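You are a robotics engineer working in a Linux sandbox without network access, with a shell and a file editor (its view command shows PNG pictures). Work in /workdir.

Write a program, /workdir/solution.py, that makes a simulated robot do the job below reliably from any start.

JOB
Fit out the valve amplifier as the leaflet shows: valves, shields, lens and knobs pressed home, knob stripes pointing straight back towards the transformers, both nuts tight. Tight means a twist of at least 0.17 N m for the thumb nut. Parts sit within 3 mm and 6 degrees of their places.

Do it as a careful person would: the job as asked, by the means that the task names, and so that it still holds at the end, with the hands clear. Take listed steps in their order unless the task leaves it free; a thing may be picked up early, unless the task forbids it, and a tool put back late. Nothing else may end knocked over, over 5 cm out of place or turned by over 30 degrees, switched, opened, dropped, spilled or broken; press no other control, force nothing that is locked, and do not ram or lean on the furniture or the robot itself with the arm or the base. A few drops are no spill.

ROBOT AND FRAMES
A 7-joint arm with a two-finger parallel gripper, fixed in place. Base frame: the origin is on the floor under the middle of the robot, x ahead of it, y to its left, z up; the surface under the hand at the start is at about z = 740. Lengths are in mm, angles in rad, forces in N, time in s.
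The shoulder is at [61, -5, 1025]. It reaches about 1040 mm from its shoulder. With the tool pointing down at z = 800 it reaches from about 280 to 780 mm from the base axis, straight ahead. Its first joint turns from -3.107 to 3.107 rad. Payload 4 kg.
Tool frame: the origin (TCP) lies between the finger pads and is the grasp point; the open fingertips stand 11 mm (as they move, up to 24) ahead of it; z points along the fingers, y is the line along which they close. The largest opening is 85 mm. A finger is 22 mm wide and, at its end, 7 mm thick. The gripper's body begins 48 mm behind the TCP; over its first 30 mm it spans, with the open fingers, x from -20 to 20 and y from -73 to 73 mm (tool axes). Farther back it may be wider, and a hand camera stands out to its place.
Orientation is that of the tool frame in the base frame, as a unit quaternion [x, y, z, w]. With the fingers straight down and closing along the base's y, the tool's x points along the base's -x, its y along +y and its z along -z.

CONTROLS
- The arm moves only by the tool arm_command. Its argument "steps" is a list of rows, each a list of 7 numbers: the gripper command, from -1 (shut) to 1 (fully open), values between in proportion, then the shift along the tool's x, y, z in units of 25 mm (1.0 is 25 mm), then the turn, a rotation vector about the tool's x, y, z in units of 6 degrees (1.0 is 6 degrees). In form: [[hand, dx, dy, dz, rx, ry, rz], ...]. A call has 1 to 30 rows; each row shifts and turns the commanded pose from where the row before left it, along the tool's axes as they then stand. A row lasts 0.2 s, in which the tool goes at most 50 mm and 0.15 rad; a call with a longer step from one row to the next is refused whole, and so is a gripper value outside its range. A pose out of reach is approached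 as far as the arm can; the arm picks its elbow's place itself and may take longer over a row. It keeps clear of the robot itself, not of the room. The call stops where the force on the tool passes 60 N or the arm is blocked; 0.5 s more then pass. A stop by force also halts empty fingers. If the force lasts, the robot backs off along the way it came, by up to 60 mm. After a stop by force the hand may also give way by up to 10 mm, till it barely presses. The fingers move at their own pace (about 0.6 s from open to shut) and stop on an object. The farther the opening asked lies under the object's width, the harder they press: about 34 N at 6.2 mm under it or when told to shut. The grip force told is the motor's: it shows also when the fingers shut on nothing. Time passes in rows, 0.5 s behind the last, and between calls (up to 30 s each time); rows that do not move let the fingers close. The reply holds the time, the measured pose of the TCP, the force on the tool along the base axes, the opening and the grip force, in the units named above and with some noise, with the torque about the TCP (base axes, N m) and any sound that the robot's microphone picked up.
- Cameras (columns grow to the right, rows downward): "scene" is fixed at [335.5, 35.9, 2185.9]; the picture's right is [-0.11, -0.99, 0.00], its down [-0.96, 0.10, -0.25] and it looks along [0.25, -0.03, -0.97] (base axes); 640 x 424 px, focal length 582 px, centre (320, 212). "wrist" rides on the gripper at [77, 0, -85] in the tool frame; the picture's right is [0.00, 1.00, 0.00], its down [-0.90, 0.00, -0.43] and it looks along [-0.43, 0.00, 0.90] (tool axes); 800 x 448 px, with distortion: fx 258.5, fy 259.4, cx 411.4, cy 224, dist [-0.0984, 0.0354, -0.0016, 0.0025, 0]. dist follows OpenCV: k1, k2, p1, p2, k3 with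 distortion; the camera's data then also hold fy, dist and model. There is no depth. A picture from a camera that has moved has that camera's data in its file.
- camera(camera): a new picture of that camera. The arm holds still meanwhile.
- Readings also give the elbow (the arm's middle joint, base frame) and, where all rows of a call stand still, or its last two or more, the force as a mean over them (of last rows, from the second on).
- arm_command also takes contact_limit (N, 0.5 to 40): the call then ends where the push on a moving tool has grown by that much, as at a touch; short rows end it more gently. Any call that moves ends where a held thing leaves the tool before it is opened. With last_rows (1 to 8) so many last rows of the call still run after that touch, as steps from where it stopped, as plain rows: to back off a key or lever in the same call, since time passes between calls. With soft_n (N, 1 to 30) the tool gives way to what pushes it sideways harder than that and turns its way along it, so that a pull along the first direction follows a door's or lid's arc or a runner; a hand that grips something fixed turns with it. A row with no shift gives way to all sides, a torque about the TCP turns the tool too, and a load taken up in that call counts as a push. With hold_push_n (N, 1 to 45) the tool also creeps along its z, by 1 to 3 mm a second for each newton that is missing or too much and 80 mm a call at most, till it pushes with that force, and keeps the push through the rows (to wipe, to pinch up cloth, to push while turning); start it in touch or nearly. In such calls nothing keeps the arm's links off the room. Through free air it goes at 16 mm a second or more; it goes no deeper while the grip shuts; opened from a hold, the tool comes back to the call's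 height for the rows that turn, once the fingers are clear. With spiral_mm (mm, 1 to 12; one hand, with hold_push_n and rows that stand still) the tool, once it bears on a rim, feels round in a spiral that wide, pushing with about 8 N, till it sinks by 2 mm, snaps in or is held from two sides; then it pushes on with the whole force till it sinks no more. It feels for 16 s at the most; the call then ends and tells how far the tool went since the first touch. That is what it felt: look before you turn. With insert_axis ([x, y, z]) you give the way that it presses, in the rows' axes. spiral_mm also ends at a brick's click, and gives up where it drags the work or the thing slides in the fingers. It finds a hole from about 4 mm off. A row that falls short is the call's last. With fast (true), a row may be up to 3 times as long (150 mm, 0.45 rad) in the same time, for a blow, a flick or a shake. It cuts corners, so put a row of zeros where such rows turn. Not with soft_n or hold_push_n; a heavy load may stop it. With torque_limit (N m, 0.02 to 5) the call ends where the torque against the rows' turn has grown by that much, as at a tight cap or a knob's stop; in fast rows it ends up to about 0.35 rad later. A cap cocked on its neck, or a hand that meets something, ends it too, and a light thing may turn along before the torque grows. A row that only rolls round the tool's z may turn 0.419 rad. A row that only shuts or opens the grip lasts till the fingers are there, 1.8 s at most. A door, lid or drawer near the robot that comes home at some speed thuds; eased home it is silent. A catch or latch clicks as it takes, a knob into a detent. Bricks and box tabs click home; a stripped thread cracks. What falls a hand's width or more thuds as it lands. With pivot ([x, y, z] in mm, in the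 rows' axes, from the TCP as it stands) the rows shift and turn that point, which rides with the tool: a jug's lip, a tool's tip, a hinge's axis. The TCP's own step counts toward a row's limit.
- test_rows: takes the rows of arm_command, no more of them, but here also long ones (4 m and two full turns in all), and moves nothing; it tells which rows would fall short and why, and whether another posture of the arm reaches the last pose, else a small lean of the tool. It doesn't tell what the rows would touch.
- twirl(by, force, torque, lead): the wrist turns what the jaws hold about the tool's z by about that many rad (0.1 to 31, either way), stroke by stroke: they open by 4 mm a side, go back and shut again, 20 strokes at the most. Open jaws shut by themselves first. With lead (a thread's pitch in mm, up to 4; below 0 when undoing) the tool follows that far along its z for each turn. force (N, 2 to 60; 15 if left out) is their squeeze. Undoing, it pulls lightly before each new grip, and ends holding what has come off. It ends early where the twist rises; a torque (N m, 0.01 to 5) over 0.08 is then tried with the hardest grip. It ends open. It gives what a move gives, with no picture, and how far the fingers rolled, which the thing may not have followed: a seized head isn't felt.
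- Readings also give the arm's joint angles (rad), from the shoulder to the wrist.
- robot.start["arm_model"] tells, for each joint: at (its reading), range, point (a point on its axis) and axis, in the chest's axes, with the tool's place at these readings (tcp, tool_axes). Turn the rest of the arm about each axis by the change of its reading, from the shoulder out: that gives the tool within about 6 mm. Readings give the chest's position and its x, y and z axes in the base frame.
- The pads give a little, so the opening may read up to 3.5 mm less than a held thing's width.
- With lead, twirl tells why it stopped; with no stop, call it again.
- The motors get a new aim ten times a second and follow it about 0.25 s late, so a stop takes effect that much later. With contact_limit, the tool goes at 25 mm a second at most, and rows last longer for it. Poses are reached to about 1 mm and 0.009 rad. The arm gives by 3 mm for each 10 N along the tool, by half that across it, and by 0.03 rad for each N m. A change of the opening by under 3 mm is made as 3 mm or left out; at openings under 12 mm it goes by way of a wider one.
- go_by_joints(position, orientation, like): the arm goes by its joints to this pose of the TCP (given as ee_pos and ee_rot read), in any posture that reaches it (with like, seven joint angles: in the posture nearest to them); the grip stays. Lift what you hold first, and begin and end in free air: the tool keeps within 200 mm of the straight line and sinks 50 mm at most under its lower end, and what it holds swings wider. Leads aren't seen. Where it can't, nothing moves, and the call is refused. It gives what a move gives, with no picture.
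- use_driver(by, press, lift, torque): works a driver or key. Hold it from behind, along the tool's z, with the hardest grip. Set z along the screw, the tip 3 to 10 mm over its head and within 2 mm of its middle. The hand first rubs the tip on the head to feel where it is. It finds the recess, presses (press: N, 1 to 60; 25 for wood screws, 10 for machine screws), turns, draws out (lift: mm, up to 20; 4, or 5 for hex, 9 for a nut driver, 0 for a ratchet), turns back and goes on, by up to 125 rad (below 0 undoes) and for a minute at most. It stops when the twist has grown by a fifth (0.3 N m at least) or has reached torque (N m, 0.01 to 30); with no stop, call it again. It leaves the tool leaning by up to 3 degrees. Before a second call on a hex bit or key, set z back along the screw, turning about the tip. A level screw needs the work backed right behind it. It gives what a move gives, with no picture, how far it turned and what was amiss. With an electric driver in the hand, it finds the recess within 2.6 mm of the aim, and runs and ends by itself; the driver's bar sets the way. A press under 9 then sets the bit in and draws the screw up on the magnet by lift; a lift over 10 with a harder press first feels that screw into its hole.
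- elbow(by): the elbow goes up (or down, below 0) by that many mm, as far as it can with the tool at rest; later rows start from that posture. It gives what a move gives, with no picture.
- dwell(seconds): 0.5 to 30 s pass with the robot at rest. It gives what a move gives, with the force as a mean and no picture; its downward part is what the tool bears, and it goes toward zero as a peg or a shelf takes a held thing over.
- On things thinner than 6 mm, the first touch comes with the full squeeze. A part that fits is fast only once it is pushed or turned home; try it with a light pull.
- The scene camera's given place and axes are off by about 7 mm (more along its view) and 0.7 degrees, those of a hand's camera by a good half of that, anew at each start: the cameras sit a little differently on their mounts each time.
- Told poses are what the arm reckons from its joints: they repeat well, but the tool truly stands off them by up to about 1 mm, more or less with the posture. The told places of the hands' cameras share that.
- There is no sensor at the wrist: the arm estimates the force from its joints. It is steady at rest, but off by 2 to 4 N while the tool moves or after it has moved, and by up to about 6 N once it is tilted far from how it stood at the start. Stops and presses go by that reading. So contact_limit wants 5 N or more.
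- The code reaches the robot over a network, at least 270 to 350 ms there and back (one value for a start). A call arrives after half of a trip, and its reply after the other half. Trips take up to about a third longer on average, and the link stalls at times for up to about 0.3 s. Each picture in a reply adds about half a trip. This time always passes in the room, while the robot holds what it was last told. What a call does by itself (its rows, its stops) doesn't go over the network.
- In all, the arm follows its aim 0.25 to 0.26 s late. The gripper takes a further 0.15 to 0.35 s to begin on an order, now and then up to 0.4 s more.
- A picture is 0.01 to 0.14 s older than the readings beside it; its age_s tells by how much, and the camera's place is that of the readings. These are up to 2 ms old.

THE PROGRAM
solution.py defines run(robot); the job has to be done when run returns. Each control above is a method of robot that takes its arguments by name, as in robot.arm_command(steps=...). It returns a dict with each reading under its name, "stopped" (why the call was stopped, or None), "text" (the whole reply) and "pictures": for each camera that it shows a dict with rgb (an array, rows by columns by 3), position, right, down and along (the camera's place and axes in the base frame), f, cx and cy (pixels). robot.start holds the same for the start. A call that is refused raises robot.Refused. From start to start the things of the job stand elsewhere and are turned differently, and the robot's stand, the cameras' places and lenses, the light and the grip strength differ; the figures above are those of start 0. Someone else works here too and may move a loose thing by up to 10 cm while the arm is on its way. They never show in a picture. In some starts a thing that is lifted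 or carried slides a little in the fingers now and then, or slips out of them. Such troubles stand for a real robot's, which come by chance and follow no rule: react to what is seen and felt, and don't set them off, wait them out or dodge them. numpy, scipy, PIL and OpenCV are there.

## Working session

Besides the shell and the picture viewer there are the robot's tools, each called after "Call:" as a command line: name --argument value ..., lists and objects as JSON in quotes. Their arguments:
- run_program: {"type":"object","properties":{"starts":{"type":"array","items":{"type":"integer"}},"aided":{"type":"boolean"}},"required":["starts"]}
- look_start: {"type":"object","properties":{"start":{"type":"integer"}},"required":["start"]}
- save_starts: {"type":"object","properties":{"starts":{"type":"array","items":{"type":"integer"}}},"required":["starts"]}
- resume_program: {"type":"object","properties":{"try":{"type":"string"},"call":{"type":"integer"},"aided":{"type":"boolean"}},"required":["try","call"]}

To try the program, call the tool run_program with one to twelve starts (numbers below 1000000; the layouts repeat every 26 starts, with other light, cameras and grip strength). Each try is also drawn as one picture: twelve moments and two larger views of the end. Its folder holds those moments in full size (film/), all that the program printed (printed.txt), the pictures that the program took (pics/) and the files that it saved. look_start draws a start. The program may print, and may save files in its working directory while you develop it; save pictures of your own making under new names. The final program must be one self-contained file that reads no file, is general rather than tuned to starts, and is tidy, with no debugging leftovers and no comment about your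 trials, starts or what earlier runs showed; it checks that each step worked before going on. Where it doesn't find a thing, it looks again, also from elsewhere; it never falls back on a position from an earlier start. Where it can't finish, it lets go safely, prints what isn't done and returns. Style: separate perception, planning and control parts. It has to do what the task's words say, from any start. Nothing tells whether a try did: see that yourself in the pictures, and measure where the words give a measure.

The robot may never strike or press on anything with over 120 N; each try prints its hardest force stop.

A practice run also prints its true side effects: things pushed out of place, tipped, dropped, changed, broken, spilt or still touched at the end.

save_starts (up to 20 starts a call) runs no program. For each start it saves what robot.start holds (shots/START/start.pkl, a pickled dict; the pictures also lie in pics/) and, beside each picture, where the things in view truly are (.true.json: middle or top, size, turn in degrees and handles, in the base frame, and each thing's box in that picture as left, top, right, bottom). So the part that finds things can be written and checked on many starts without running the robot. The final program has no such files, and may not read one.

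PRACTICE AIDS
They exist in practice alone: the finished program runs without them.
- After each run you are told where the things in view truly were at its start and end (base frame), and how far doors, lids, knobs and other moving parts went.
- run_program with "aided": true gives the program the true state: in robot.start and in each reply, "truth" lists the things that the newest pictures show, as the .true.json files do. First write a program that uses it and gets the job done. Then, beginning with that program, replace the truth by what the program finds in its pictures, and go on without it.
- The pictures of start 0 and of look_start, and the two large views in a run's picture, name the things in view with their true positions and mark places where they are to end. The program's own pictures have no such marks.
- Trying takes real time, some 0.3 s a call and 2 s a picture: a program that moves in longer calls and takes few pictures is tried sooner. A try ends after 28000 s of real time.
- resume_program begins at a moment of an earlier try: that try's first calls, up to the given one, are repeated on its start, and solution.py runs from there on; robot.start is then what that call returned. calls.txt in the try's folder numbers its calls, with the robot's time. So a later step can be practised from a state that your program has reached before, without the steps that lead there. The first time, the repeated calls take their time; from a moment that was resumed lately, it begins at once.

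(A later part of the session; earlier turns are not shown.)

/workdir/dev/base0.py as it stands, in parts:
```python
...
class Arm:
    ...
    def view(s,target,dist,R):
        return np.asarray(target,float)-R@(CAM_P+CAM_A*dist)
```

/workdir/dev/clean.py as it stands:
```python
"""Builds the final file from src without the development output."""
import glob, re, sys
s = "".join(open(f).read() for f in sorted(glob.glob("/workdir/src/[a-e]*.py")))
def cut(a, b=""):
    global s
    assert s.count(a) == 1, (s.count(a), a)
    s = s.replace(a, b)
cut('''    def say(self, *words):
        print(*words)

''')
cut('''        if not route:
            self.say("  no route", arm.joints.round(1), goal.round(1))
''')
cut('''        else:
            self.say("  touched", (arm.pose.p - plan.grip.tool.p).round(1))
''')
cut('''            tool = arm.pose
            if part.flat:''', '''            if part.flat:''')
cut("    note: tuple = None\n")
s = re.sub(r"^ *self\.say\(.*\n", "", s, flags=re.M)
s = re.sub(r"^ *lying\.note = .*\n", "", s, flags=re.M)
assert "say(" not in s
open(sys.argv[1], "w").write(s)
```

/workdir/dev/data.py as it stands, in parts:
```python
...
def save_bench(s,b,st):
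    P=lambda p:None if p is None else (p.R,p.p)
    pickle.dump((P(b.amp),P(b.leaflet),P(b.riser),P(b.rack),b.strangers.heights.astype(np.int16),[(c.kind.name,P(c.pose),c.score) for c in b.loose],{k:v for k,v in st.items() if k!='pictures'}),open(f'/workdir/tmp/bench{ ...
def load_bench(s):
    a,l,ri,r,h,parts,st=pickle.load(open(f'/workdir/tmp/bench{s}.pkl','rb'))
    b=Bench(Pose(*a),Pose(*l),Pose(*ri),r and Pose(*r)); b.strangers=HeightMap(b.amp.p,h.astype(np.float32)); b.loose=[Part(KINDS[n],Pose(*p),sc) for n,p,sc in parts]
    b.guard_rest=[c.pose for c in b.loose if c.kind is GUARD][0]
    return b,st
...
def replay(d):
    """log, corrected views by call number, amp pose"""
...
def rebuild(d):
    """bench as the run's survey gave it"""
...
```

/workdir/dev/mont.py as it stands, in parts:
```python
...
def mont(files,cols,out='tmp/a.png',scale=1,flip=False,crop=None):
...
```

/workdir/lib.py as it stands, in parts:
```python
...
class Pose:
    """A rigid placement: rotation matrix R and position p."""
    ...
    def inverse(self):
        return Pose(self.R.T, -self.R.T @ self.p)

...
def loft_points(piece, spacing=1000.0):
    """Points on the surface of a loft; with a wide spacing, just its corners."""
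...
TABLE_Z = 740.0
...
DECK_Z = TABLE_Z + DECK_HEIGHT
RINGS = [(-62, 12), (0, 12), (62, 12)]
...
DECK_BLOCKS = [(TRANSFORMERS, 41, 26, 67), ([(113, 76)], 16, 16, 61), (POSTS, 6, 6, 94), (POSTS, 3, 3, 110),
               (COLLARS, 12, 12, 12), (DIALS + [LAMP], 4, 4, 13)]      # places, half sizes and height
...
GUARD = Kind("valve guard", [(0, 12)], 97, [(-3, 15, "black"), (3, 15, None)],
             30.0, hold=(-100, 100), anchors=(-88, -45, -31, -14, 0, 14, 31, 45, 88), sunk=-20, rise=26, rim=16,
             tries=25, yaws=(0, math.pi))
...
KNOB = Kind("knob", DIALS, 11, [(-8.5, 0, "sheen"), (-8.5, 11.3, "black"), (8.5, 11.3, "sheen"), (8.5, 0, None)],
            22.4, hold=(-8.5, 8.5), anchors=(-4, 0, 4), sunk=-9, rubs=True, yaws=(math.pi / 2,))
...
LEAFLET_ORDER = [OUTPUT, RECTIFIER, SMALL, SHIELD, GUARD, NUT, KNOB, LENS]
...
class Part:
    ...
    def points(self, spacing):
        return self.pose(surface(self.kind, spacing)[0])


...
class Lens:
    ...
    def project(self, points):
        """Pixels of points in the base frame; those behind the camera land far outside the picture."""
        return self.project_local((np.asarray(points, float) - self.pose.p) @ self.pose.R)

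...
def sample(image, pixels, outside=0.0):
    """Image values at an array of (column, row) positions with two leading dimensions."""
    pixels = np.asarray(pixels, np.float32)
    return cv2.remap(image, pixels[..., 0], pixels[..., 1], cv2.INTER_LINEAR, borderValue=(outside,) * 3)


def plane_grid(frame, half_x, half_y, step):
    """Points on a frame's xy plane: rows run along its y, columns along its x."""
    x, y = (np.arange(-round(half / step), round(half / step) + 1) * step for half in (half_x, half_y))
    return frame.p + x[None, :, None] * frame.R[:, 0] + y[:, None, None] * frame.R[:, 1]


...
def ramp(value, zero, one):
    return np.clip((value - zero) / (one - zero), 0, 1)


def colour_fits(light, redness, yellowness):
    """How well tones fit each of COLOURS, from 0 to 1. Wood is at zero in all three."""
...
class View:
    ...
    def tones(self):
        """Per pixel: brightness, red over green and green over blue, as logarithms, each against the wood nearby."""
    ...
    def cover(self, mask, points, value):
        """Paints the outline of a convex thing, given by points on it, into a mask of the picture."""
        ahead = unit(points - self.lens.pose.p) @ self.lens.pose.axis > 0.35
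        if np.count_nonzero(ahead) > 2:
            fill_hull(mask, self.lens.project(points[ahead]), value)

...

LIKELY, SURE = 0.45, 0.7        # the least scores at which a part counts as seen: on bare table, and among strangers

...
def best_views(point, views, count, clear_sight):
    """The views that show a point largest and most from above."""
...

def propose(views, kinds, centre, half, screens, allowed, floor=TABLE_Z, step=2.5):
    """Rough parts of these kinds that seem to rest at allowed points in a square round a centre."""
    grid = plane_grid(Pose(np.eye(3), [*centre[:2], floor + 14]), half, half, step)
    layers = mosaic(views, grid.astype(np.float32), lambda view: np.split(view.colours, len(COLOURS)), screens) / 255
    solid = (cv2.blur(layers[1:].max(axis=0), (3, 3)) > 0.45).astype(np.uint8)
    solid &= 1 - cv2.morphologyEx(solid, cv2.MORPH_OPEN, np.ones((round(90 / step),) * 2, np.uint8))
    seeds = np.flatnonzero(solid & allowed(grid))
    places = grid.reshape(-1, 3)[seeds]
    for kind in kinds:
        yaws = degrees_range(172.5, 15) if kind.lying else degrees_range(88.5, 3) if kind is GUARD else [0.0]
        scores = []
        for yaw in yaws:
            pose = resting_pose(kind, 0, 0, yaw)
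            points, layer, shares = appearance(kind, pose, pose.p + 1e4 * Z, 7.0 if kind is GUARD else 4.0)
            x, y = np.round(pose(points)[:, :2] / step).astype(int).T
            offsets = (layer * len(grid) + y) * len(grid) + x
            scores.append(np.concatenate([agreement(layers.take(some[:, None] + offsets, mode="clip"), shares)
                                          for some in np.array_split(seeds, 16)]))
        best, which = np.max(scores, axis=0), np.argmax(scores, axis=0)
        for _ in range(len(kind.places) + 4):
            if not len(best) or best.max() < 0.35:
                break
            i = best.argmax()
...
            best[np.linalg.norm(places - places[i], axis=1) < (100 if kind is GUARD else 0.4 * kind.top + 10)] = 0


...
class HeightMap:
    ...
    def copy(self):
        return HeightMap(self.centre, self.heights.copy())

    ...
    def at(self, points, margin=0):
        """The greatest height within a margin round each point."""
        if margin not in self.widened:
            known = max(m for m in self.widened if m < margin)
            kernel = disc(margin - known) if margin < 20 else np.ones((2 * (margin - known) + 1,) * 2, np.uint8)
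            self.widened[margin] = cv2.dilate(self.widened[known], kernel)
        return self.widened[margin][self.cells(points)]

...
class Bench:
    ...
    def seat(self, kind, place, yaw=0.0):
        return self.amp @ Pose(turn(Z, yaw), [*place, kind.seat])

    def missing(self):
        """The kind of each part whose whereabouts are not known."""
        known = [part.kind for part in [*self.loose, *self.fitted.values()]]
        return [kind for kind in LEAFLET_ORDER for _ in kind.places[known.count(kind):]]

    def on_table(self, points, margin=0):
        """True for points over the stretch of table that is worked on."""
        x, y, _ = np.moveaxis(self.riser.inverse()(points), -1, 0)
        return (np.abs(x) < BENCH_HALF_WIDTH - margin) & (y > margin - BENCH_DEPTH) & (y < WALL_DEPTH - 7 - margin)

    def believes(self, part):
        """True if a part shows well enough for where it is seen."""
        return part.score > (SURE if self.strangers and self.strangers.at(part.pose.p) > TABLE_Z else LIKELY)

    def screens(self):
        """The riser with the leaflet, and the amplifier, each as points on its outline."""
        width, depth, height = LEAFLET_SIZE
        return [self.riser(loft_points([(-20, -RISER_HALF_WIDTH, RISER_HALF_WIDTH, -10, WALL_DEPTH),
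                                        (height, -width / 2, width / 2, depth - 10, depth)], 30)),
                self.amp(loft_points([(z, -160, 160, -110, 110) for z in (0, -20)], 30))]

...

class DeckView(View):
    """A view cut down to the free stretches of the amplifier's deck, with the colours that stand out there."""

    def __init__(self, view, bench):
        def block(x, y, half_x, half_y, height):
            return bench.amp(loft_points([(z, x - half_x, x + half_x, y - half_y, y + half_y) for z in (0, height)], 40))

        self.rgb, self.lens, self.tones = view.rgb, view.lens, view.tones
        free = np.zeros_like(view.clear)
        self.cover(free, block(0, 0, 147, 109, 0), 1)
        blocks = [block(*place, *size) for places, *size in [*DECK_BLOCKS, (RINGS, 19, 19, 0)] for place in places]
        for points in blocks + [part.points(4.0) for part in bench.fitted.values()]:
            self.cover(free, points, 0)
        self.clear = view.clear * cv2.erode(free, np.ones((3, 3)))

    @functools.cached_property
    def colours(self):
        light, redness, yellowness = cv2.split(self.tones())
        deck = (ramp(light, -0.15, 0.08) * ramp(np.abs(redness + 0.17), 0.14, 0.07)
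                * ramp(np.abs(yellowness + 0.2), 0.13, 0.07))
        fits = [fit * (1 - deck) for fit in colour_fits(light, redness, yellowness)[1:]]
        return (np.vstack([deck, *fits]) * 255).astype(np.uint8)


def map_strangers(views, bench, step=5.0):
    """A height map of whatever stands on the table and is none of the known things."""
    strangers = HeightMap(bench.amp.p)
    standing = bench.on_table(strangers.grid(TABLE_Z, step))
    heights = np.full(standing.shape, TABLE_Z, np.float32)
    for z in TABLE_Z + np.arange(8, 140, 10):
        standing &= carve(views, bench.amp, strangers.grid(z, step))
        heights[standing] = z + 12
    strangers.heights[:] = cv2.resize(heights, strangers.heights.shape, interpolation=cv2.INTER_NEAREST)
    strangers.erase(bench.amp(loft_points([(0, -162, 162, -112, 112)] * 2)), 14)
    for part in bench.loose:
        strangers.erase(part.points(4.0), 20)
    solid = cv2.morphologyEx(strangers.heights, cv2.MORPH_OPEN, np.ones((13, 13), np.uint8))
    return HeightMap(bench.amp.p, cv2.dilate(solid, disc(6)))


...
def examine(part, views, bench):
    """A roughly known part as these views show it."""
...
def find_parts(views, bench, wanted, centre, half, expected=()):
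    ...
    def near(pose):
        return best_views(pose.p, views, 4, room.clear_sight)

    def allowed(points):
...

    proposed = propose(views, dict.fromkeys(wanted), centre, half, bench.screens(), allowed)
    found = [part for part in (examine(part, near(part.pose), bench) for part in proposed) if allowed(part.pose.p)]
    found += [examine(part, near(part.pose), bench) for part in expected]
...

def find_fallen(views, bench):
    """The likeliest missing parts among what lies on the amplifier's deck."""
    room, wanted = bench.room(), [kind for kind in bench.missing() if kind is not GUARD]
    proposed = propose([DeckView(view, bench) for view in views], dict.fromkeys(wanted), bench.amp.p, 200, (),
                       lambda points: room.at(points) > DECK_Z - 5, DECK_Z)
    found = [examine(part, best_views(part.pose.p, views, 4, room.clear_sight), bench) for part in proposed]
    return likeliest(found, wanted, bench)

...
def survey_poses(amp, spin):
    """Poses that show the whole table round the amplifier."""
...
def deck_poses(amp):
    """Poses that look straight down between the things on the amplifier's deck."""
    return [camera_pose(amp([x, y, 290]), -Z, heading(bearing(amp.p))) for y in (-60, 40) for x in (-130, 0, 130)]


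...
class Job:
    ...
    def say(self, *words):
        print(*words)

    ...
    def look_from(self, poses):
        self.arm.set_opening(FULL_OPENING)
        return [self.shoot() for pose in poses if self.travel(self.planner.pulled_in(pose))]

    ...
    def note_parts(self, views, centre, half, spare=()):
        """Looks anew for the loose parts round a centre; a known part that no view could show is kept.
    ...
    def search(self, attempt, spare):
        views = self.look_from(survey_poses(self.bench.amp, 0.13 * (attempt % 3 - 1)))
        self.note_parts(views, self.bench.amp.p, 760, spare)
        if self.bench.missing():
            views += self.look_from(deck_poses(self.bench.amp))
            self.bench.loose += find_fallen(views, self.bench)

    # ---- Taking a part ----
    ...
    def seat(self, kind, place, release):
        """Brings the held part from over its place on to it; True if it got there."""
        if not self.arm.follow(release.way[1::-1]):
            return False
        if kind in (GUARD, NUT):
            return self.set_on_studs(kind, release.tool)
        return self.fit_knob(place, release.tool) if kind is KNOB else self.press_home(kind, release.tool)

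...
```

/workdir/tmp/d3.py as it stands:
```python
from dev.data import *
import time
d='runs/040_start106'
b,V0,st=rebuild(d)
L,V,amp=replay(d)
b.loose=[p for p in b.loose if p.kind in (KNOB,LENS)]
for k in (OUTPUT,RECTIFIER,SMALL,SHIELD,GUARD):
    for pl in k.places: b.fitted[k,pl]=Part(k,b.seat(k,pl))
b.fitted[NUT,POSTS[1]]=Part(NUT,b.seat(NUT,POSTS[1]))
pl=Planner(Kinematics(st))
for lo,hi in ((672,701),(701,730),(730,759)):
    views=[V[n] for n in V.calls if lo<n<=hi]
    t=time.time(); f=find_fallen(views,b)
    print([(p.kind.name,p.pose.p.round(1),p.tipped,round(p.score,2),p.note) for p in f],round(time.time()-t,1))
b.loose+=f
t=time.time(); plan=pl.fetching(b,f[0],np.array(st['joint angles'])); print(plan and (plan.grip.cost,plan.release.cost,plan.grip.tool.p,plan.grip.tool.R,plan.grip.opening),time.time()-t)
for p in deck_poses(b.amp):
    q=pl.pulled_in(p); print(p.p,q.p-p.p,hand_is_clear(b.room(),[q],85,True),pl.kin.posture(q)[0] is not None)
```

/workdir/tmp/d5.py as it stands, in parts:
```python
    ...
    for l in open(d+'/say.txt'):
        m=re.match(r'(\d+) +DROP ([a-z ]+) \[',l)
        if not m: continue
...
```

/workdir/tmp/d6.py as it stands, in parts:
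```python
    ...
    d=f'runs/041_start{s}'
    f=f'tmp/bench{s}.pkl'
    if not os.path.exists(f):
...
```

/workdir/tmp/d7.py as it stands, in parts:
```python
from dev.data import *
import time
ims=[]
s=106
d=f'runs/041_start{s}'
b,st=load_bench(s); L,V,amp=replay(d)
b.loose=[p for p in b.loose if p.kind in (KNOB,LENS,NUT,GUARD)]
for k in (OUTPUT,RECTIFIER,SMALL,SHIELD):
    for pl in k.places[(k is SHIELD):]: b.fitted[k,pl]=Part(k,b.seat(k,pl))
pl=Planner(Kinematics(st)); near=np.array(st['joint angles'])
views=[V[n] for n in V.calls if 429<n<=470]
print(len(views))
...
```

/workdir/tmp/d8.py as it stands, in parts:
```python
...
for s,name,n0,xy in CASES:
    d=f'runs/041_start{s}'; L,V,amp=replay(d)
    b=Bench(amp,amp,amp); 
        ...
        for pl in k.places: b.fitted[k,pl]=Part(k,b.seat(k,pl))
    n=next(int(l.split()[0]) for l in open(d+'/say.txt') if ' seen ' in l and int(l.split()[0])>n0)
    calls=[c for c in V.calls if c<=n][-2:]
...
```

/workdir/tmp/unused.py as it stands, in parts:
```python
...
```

View /workdir/tmp/a.png

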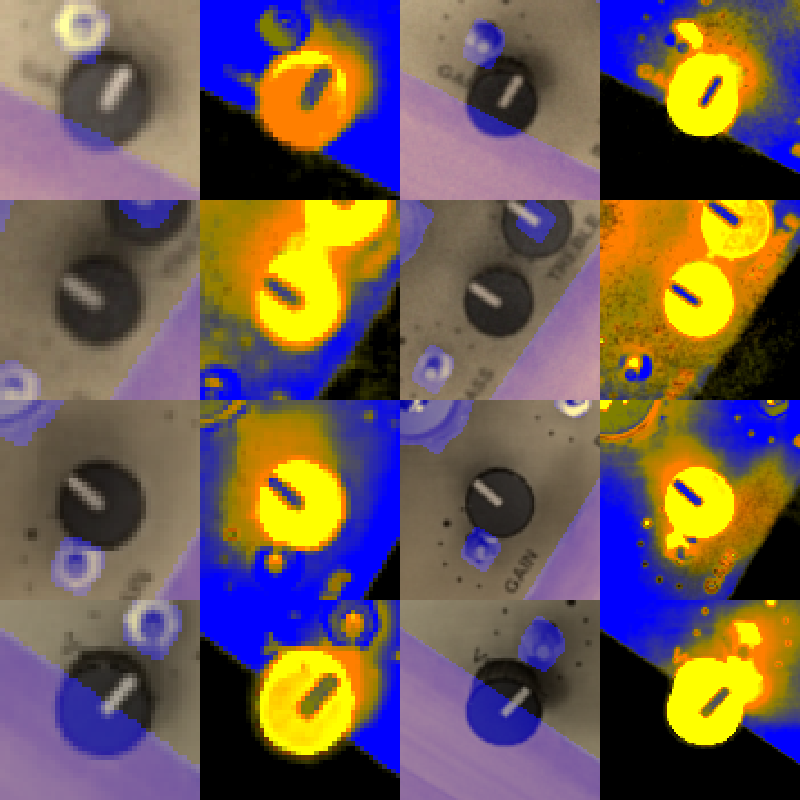

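```bash
cd /workdir && export OMP_NUM_THREADS=1 && python - <<'E'
from dev.ed import sub
s=open('src/b3_room.py').read()
a=s.index('class DeckView'); b=s.index('def map_strangers')
s=s[:a]+'''class DeckView(View):
    """A view for parts on the amplifier's deck: what is known to stand there is hidden, and the deck counts as wood."""

    def __init__(self, view, bench):
        self.rgb, self.lens, self.tones, self.clear = view.rgb, view.lens, view.tones, view.clear.copy()
        for places, half_x, half_y, height in [*DECK_BLOCKS, (RINGS, 20, 20, 0)]:
            for x, y in places:
                block = [(z, x - half_x - 1, x + half_x + 1, y - half_y - 1, y + half_y + 1) for z in (0, height)]
                self.cover(self.clear, bench.amp(loft_points(block, 40)), 0)
        for part in bench.fitted.values():
            self.cover(self.clear, part.points(4.0), 0)

    @functools.cached_property
    def colours(self):
        light, redness, yellowness = cv2.split(self.tones())
        wood, *others = colour_fits(light, redness, yellowness)
        deck = ramp(light, -0.75, -0.45) * ramp(np.abs(redness + 0.16), 0.14, 0.08)
        cheek = ramp(light, -0.1, -0.3) * ramp(np.abs(redness - 0.05), 0.18, 0.12)
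        ground = np.maximum(wood, np.maximum(deck, cheek) * ramp(np.abs(yellowness + 0.18), 0.14, 0.09))
        return (np.vstack([ground] + [fit * (1 - ground) for fit in others]) * 255).astype(np.uint8)


'''+s[b:]
open('src/b3_room.py','w').write(s)
sub('b3_room.py','''def find_fallen(views, bench):
    """The likeliest missing parts among what lies on the amplifier's deck."""
    room, wanted = bench.room(), [kind for kind in bench.missing() if kind is not GUARD]
''','''def find_fallen(views, bench, wanted):
    """The likeliest parts of the wanted kinds among what lies on the amplifier's deck."""
    room, wanted = bench.room(), [kind for kind in wanted if kind is not GUARD]
''')
E
dev/build.sh lib.py; cat > tmp/d9.py <<'E'
from dev.data import *
import re,time
ONLY=[int(a) for a in sys.argv[1:]] or (106,107,108,109,110,111,112)
for s in ONLY:
    d=f'runs/041_start{s}'; L,V,amp=replay(d)
    lines=[l.rstrip() for l in open(d+'/say.txt')]
    if not os.path.exists(f'tmp/bench{s}.pkl'):
        b,V0,st=rebuild(d); save_bench(s,b,st); del V0
    b,st=load_bench(s); b.loose=[]
    for i,l in enumerate(lines):
        m=re.match(r'(\d+) +DROP ([a-z ]+) \[',l)
        if not m: continue
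        n=int(m.group(1)); k=KINDS[m.group(2)]
        calls=[c for c in V.calls if n<c<=int(lines[i+2].split()[0])]
        # fitted: what truth/hist says
        b.fitted={}; cur=None; 
        for x in lines[:i]:
            mm=re.match(r'\d+ (\w[\w ]*?) \((-?\d+), (-?\d+)\) (fit|fetch|shove)',x)
            if mm: cur=(KINDS[mm.group(1)],(int(mm.group(2)),int(mm.group(3)))); b.fitted[cur]=Part(cur[0],b.seat(*cur))
            if 'FAILED' in x: b.fitted.pop(cur,None)
        b.fitted.pop(cur,None)
        views=[V[c] for c in calls]
        kinds=[q for q in LEAFLET_ORDER if q is not GUARD]
        f=find_fallen(views,b,[k])+[None]+find_fallen(views,b,[q for q in kinds if q is not k])
        out=[p and (p.kind.name[:9],b.amp.inverse()(p.pose.p).round()[:2].astype(int).tolist(),p.tipped,round(float(p.score),2)) for p in f]
        close=''
        if f[0]:
            for j in range(i,min(i+14,len(lines))):
                mm=re.search(r'fetch \[ *(\S+) +(\S+) *\]',lines[j])
                if mm and np.hypot(float(mm.group(1))-f[0].pose.p[0],float(mm.group(2))-f[0].pose.p[1])<15 and 'seen' in lines[j+1]:
                    cc=[c for c in V.calls if c<=int(lines[j+1].split()[0])][-2:]
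                    q=examine(f[0],[V[c] for c in cc],b); close+=f' close {b.amp.inverse()(q.pose.p)[:2].round()} {q.tipped} {q.score:.2f}'
        print(s,n,k.name,len(views),out,close,flush=True)
        V.clear()
E
(python tmp/d9.py 106 107 108 > tmp/o1.txt 2>&1 & python tmp/d9.py 109 110 111 112 > tmp/o2.txt 2>&1; wait); cat tmp/o1.txt tmp/o2.txt
```

```text
106 428 valve shield 20 [None, ('knob', [-194, 153], 1, 0.47)] 
106 536 thumb nut 20 [('thumb nut', [112, -19], 0, 0.79), None, ('knob', [74, 113], 0, 0.52)] 
106 683 thumb nut 20 [('thumb nut', [-124, -15], 0, 0.78), None, ('knob', [74, 110], 1, 0.57)]  close [-124.  -14.] 0 0.75
106 801 knob 20 [('knob', [80, -106], 0, 0.74), None]  close [  80. -106.] 0 0.79 close [  80. -107.] 0 0.80
106 914 knob 20 [('knob', [17, -85], 0, 0.82), None]  close [ 17. -85.] 0 0.79
106 1075 lamp lens 20 [('lamp lens', [157, -85], 1, 0.73), None, ('knob', [74, 112], 0, 0.53)] 
107 55 output valve 20 [('output va', [-74, -2], 0, 0.51), None, ('small val', [-85, -12], 0, 0.65), ('knob', [-48, 23], 1, 0.61)] 
107 749 thumb nut 20 [('thumb nut', [127, -27], 0, 0.81), None, ('small val', [-86, -8], 0, 0.64), ('knob', [-44, 36], 2, 0.58)]  close [127. -27.] 0 0.82 close [127. -27.] 0 0.81
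107 927 thumb nut 20 [None, ('small val', [-82, -7], 0, 0.64), ('knob', [-42, 31], 2, 0.62)] 
107 1023 knob 20 [('knob', [-42, 31], 2, 0.61), None, ('small val', [-85, -10], 0, 0.62)] 
107 1134 knob 20 [('knob', [-90, -81], 0, 0.82), None, ('small val', [-86, -10], 0, 0.63)]  close [-91. -81.] 0 0.86 close [-90. -81.] 0 0.76 close [-91. -81.] 0 0.87
107 1350 lamp lens 20 [None, ('knob', [-90, -77], 0, 0.69), ('small val', [-85, -10], 0, 0.64)] 
108 286 valve shield 20 [None] 
108 404 valve shield 20 [None] 
108 656 thumb nut 20 [('thumb nut', [107, -20], 0, 0.78), None] 
108 831 thumb nut 20 [('thumb nut', [-45, -66], 0, 0.6), None, ('knob', [78, 44], 0, 0.46)] 
108 986 knob 20 [('knob', [74, 110], 1, 0.56), None, ('thumb nut', [-45, -66], 0, 0.61)] 
108 1327 knob 20 [('knob', [-10, -75], 0, 0.74), None, ('thumb nut', [-45, -66], 0, 0.62)] 
108 1422 lamp lens 20 [None, ('knob', [-10, -75], 0, 0.73), ('thumb nut', [-45, -66], 0, 0.61)] 
109 103 output valve 20 [None] 
109 326 valve shield 20 [None] 
109 594 valve shield 20 [None] 
109 846 thumb nut 20 [('thumb nut', [112, -73], 0, 0.78), None, ('knob', [-80, -4], 1, 0.58)]  close [113. -73.] 0 0.76 close [112. -73.] 0 0.81
109 977 thumb nut 20 [None, ('knob', [-79, -3], 0, 0.51)] 
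109 1073 knob 20 [('knob', [105, -90], 0, 0.71), None] 
109 1192 knob 20 [('knob', [-12, -89], 0, 0.79), None]  close [-12. -89.] 0 0.76 close [-13. -90.] 0 0.82 close [-12. -89.] 0 0.79 close [-13. -89.] 0 0.75
109 1370 knob 20 [('knob', [105, -90], 0, 0.77), None] 
109 1519 lamp lens 20 [('lamp lens', [155, -84], 1, 0.71), None, ('knob', [104, -90], 0, 0.73)] 
110 257 valve shield 20 [None] 
110 496 valve shield 20 [None] 
110 693 thumb nut 20 [('thumb nut', [106, -35], 0, 0.78), None, ('knob', [-40, 44], 0, 0.54)] 
110 809 thumb nut 20 [('thumb nut', [-143, -15], 0, 0.8), None, ('knob', [82, 45], 0, 0.48)]  close [-142.  -15.] 0 0.84 close [-142.  -15.] 0 0.87
110 1008 knob 20 [('knob', [34, -86], 0, 0.8), None]  close [ 34. -86.] 0 0.77
111 56 output valve 20 [('output va', [-15, 26], 0, 0.59), None, ('knob', [20, 19], 0, 0.74)] 
111 738 thumb nut 20 [('thumb nut', [132, -19], 0, 0.76), None, ('knob', [83, 45], 0, 0.47)]  close [131. -19.] 0 0.78
111 855 thumb nut 20 [None, ('knob', [83, 45], 0, 0.46)] 
111 978 knob 20 [('knob', [93, -104], 0, 0.69), None]  close [  92. -103.] 0 0.80
111 1081 knob 20 [('knob', [83, 44], 0, 0.47), None] 
111 1243 lamp lens 20 [None, ('knob', [-45, -84], 0, 0.77)] 
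112 135 rectifier valve 20 [('rectifier', [-44, -64], 0, 0.52), None, ('small val', [-64, -66], 0, 0.58), ('knob', [75, 117], 0, 0.54)]  close [-45. -63.] 0 0.50
112 492 thumb nut 20 [('thumb nut', [103, -17], 0, 0.74), None, ('knob', [-195, 157], 2, 0.49)]  close [104. -17.] 0 0.73
112 788 thumb nut 20 [('thumb nut', [-154, -26], 0, 0.76), None, ('knob', [76, 114], 1, 0.57)] 
112 884 knob 20 [('knob', [-195, 157], 1, 0.49), None, ('thumb nut', [-154, -26], 0, 0.77)] 
112 1084 knob 20 [('knob', [-195, 155], 1, 0.49), None, ('thumb nut', [-154, -26], 0, 0.77)] 
112 1259 lamp lens 20 [None, ('thumb nut', [-154, -26], 0, 0.78), ('knob', [-195, 156], 2, 0.48)] 
```

```bash
cd /workdir && export OMP_NUM_THREADS=1 && cat > tmp/d10.py <<'E'
from dev.data import *
ims=[]
for s,n0,q in ((108,286,(-2,-73,27)),(109,594,(-5,-18,14)),(110,496,(-17,-67,14))):
    d=f'runs/041_start{s}'; L,V,amp=replay(d)
    calls=[c for c in V.calls if n0<c<n0+45][:20]
    p=amp(q); vs=best_views(p,[V[c] for c in calls],2,lambda a,b:True)
    for v in vs:
        g=plane_grid(Pose(amp.R,p),75,60,.5); px=v.lens.project(g); t=sample(v.tones(),px)[::-1]
        ims+=[np.ascontiguousarray(sample(v.rgb,px)[::-1,:,::-1]), cv2.applyColorMap(((t[...,2]+.5)*500).clip(0,255).astype(np.uint8),cv2.COLORMAP_TURBO)]
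mont(ims,4)
E
python tmp/d10.py
```

```text
(no output)
```

View /workdir/tmp/a.png

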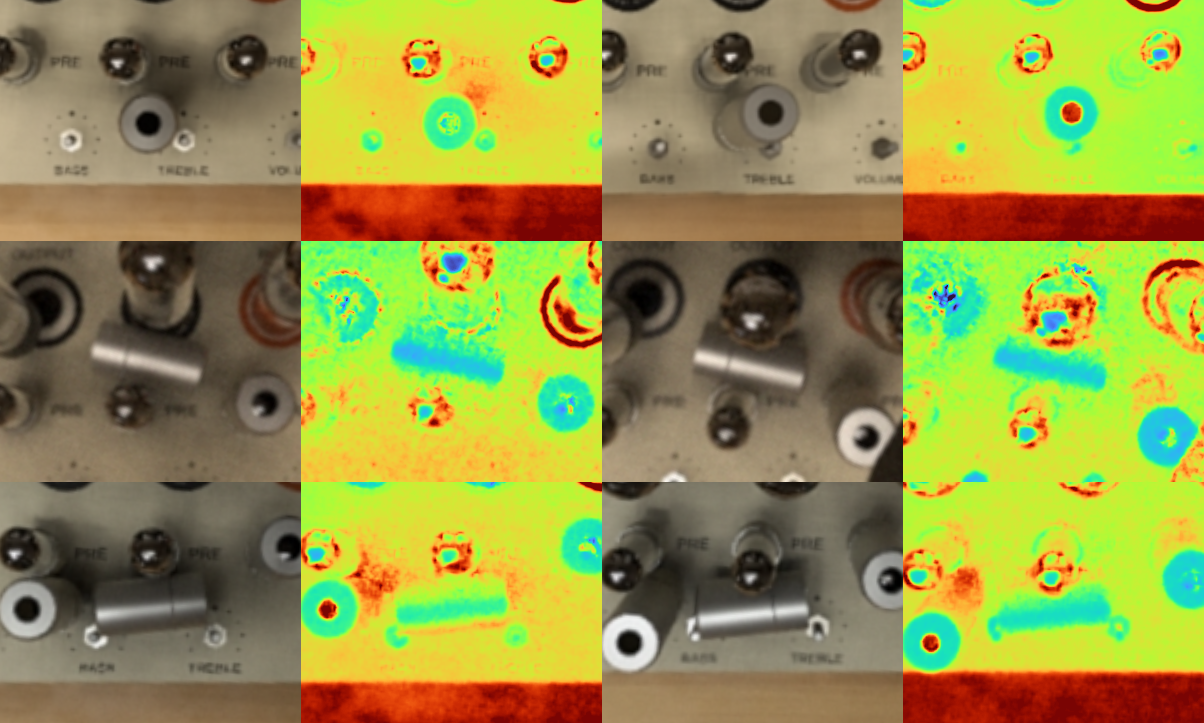

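```bash
cd /workdir && export OMP_NUM_THREADS=1 && python - <<'E'
from dev.ed import sub
sub('b3_room.py','''    def believes(self, part):
        """True if a part shows well enough for where it is seen."""
        return part.score > (SURE if self.strangers and self.strangers.at(part.pose.p) > TABLE_Z else LIKELY)
''','''    def over_deck(self, points):
        return np.all(np.abs(self.amp.inverse()(points)[..., :2]) < [165, 115], axis=-1)

    def doubt_at(self, points):
        """By how many times a part has to show better at these points than on the bare table."""
        return np.where(self.strangers.at(points) > TABLE_Z, 1.55, 1.0) if self.strangers else 1.0

    def believes(self, part):
        """True if a part shows well enough for where it is seen; dark corners of the deck look much like a knob."""
        return part.score > LIKELY * (1.4 if part.on_deck and part.kind is KNOB else self.doubt_at(part.pose.p))
''')
sub('b2_parts.py','''LIKELY, SURE = 0.45, 0.7        # the least scores at which a part counts as seen: on bare table, and among strangers''',
'''LIKELY = 0.45       # the least score at which a part on the bare table counts as seen''')
sub('b2_parts.py','''def propose(views, kinds, centre, half, screens, allowed, floor=TABLE_Z, step=2.5):
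    """Rough parts of these kinds that seem to rest at allowed points in a square round a centre."""''',
'''def propose(views, kinds, centre, half, screens, trust, floor=TABLE_Z, step=2.5):
    """Rough parts of these kinds that seem to rest in a square round a centre; trust weighs points from 0 to 1."""''')
sub('b2_parts.py','np.flatnonzero(solid & allowed(grid))','np.flatnonzero(solid * trust(grid))')
sub('b2_parts.py','np.max(scores, axis=0), np.argmax','np.max(scores, axis=0) * trust(places), np.argmax')
sub('b3_room.py','''    def allowed(points):
        return bench.on_table(points, -25) & (room.at(points) < DECK_Z - 5)

    proposed = propose(views, dict.fromkeys(wanted), centre, half, bench.screens(), allowed)
    found = [part for part in (examine(part, near(part.pose), bench) for part in proposed) if allowed(part.pose.p)]''',
'''    def trust(points):
        return (bench.on_table(points, -25) & (room.at(points) < DECK_Z - 5)) / bench.doubt_at(points)

    proposed = propose(views, dict.fromkeys(wanted), centre, half, bench.screens(), trust)
    found = [part for part in (examine(part, near(part.pose), bench) for part in proposed) if trust(part.pose.p)]''')
sub('b3_room.py','''    proposed = propose([DeckView(view, bench) for view in views], dict.fromkeys(wanted), bench.amp.p, 200, (),
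                       lambda points: room.at(points) > DECK_Z - 5, DECK_Z)
''','''    deck_views = [DeckView(view, bench) for view in views]
    proposed = propose(deck_views, dict.fromkeys(wanted), bench.amp.p, 230, (), bench.over_deck, DECK_Z)
''')
sub('e_job.py','''        views = self.look_from(survey_poses(self.bench.amp, 0.13 * (attempt % 3 - 1)))
        self.note_parts(views, self.bench.amp.p, 760, spare)
        if self.bench.missing():
            views += self.look_from(deck_poses(self.bench.amp))
            self.bench.loose += find_fallen(views, self.bench)
''','''        """Looks over the whole table anew, and then over the deck for what is still missing."""
        bench = self.bench
        views = self.look_from(survey_poses(bench.amp, 0.13 * (attempt % 3 - 1)))
        self.note_parts(views, bench.amp.p, 760, spare)
        if bench.missing() or spare:
            views += self.look_from(deck_poses(bench.amp))
            bench.loose += find_fallen(views, bench, [*bench.missing(), *spare])
''')
E
grep -n "SURE" src/*; dev/build.sh lib.py; sed -i 's/find_fallen(views,b)/find_fallen(views,b,b.missing())/' tmp/d3.py; python tmp/d3.py | head -4; python tmp/d7.py; cat tmp/dry.sh; sed -n '/^def propose/,/^def end_over/p' src/b2_parts.py
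```

```text
[('thumb nut', array([683.3,  83.2, 798.8]), 0, np.float64(0.78), (np.float64(0.7765596201217535), np.float64(0.6592770362859011), np.float32(-0.0028362274)))] 1.3
[('thumb nut', array([683.6,  83.4, 798.8]), 0, np.float64(0.81), (np.float64(0.811559063655034), np.float64(0.6532633777648669), np.float32(-0.021862268)))] 0.6
[('thumb nut', array([683.8,  83.5, 798.8]), 0, np.float64(0.8), (np.float64(0.8005779836704722), np.float64(0.65836527077076), np.float32(-0.0078058243)))] 0.6
(np.float64(3.7930454390449393), np.float64(0.1897281224186951), array([682.51,  96.08, 817.27]), array([[ 0.06, -0.99,  0.08],
20
[0.25, 0.46, 0.35, 0.42]
[-184.1     5.27  -37.87] 0.45569941508846024
[array([-702.,  -90.,  -38.]), array([-693.,   22.,  -38.]), array([-560.,   45.,  -38.]), array([-680.,   40.,  -38.]), array([-688.,  285.,  -38.]), array([-680.,  265.,  -38.]), array([-665.,  290.,  -38.])]
cd /workdir; dev/build.sh lib.py && export OMP_NUM_THREADS=1 OPENBLAS_NUM_THREADS=1 && (timeout 570 python tmp/p1.py 0 1 2 3 4 5 6 7 8 9 10 11 12 > tmp/o1.txt 2>&1 & timeout 570 python tmp/p1.py 13 14 15 16 17 18 19 20 21 22 23 24 25 > tmp/o2.txt 2>&1; wait; cat tmp/o1.txt tmp/o2.txt)
def propose(views, kinds, centre, half, screens, trust, floor=TABLE_Z, step=2.5):
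    """Rough parts of these kinds that seem to rest in a square round a centre; trust weighs points from 0 to 1."""
    grid = plane_grid(Pose(np.eye(3), [*centre[:2], floor + 14]), half, half, step)
    layers = mosaic(views, grid.astype(np.float32), lambda view: np.split(view.colours, len(COLOURS)), screens) / 255
    solid = (cv2.blur(layers[1:].max(axis=0), (3, 3)) > 0.45).astype(np.uint8)
    solid &= 1 - cv2.morphologyEx(solid, cv2.MORPH_OPEN, np.ones((round(90 / step),) * 2, np.uint8))
    seeds = np.flatnonzero(solid * trust(grid))
    places = grid.reshape(-1, 3)[seeds]
    for kind in kinds:
        yaws = degrees_range(172.5, 15) if kind.lying else degrees_range(88.5, 3) if kind is GUARD else [0.0]
        scores = []
        for yaw in yaws:
            pose = resting_pose(kind, 0, 0, yaw)
            points, layer, shares = appearance(kind, pose, pose.p + 1e4 * Z, 7.0 if kind is GUARD else 4.0)
            x, y = np.round(pose(points)[:, :2] / step).astype(int).T
            offsets = (layer * len(grid) + y) * len(grid) + x
            scores.append(np.concatenate([agreement(layers.take(some[:, None] + offsets, mode="clip"), shares)
                                          for some in np.array_split(seeds, 16)]))
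        best, which = np.max(scores, axis=0) * trust(places), np.argmax(scores, axis=0)
        for _ in range(len(kind.places) + 4):
            if not len(best) or best.max() < 0.35:
                break
            i = best.argmax()
            yield Part(kind, resting_pose(kind, *places[i, :2], yaws[which[i]]).shifted((floor - TABLE_Z) * Z))
            best[np.linalg.norm(places - places[i], axis=1) < (100 if kind is GUARD else 0.4 * kind.top + 10)] = 0


def end_over_end(pose):
```

```bash
cd /workdir && export OMP_NUM_THREADS=1 && python dev/clean.py solution.py && python -c "import solution" && awk 'length>120{print FNR": "length}' solution.py; python tmp/unused.py solution.py; diff -r tmp/src_040 src | grep '^[<>]' | wc -l; rm -rf tmp/src_042; cp -r src tmp/src_042; cp solution.py tmp/solution_042.py; cat tmp/s7.py | head -30
```

```text
once: ['__matmul__']
129
import sys; sys.path.insert(0,'.')
from dev.data import *
for s in map(int,sys.argv[1:]):
    V,amp,st=survey(s)
    lf=find_leaflet(V,amp); b=Bench(amp,lf,fit_riser(V,lf),find_rack(V,amp,560,178))
    b.loose=find_parts(V,b,b.missing(),amp.p,640)
    b.strangers=map_strangers(V,b)
    save_bench(s,b,st)
    L=load(folder(s),False); T=[]
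    for n,name,a,r in L:
        if isinstance(r,dict):
            for t in r.get('truth') or []:
                if t['name'] in NAMES and not any(u['name']==t['name'] and np.abs(np.subtract(u['centre'],t['centre'])).max()<3 for u in T): T.append(t)
    out=[]
    for c in b.loose:
        ts=[t for t in T if NAMES[t['name']] is c.kind]
        if not ts: out.append(f'{c.kind.name}: no truth'); continue
        t=min(ts,key=lambda t:np.linalg.norm(np.subtract(t['centre'],c.pose.p)))
        d=np.linalg.norm(np.subtract(t['centre'],c.pose.p))
        flip=False
        if c.kind.lying and t['tilt']>60:
            y=math.radians(t['yaw']+{OUTPUT:-90,RECTIFIER:-90,SMALL:-90}.get(c.kind,0))
            flip=abs(wrap(y-bearing(c.pose.axis)))>.3
        if d>4 or flip: out.append(f'{c.kind.name} off {d:.0f} flip {flip} score {c.score:.2f} at {c.pose.p.round()} (truths {len(ts)})')
    print(s,len(b.loose),'min score %.2f'%min(c.score for c in b.loose),out,flush=True)
```

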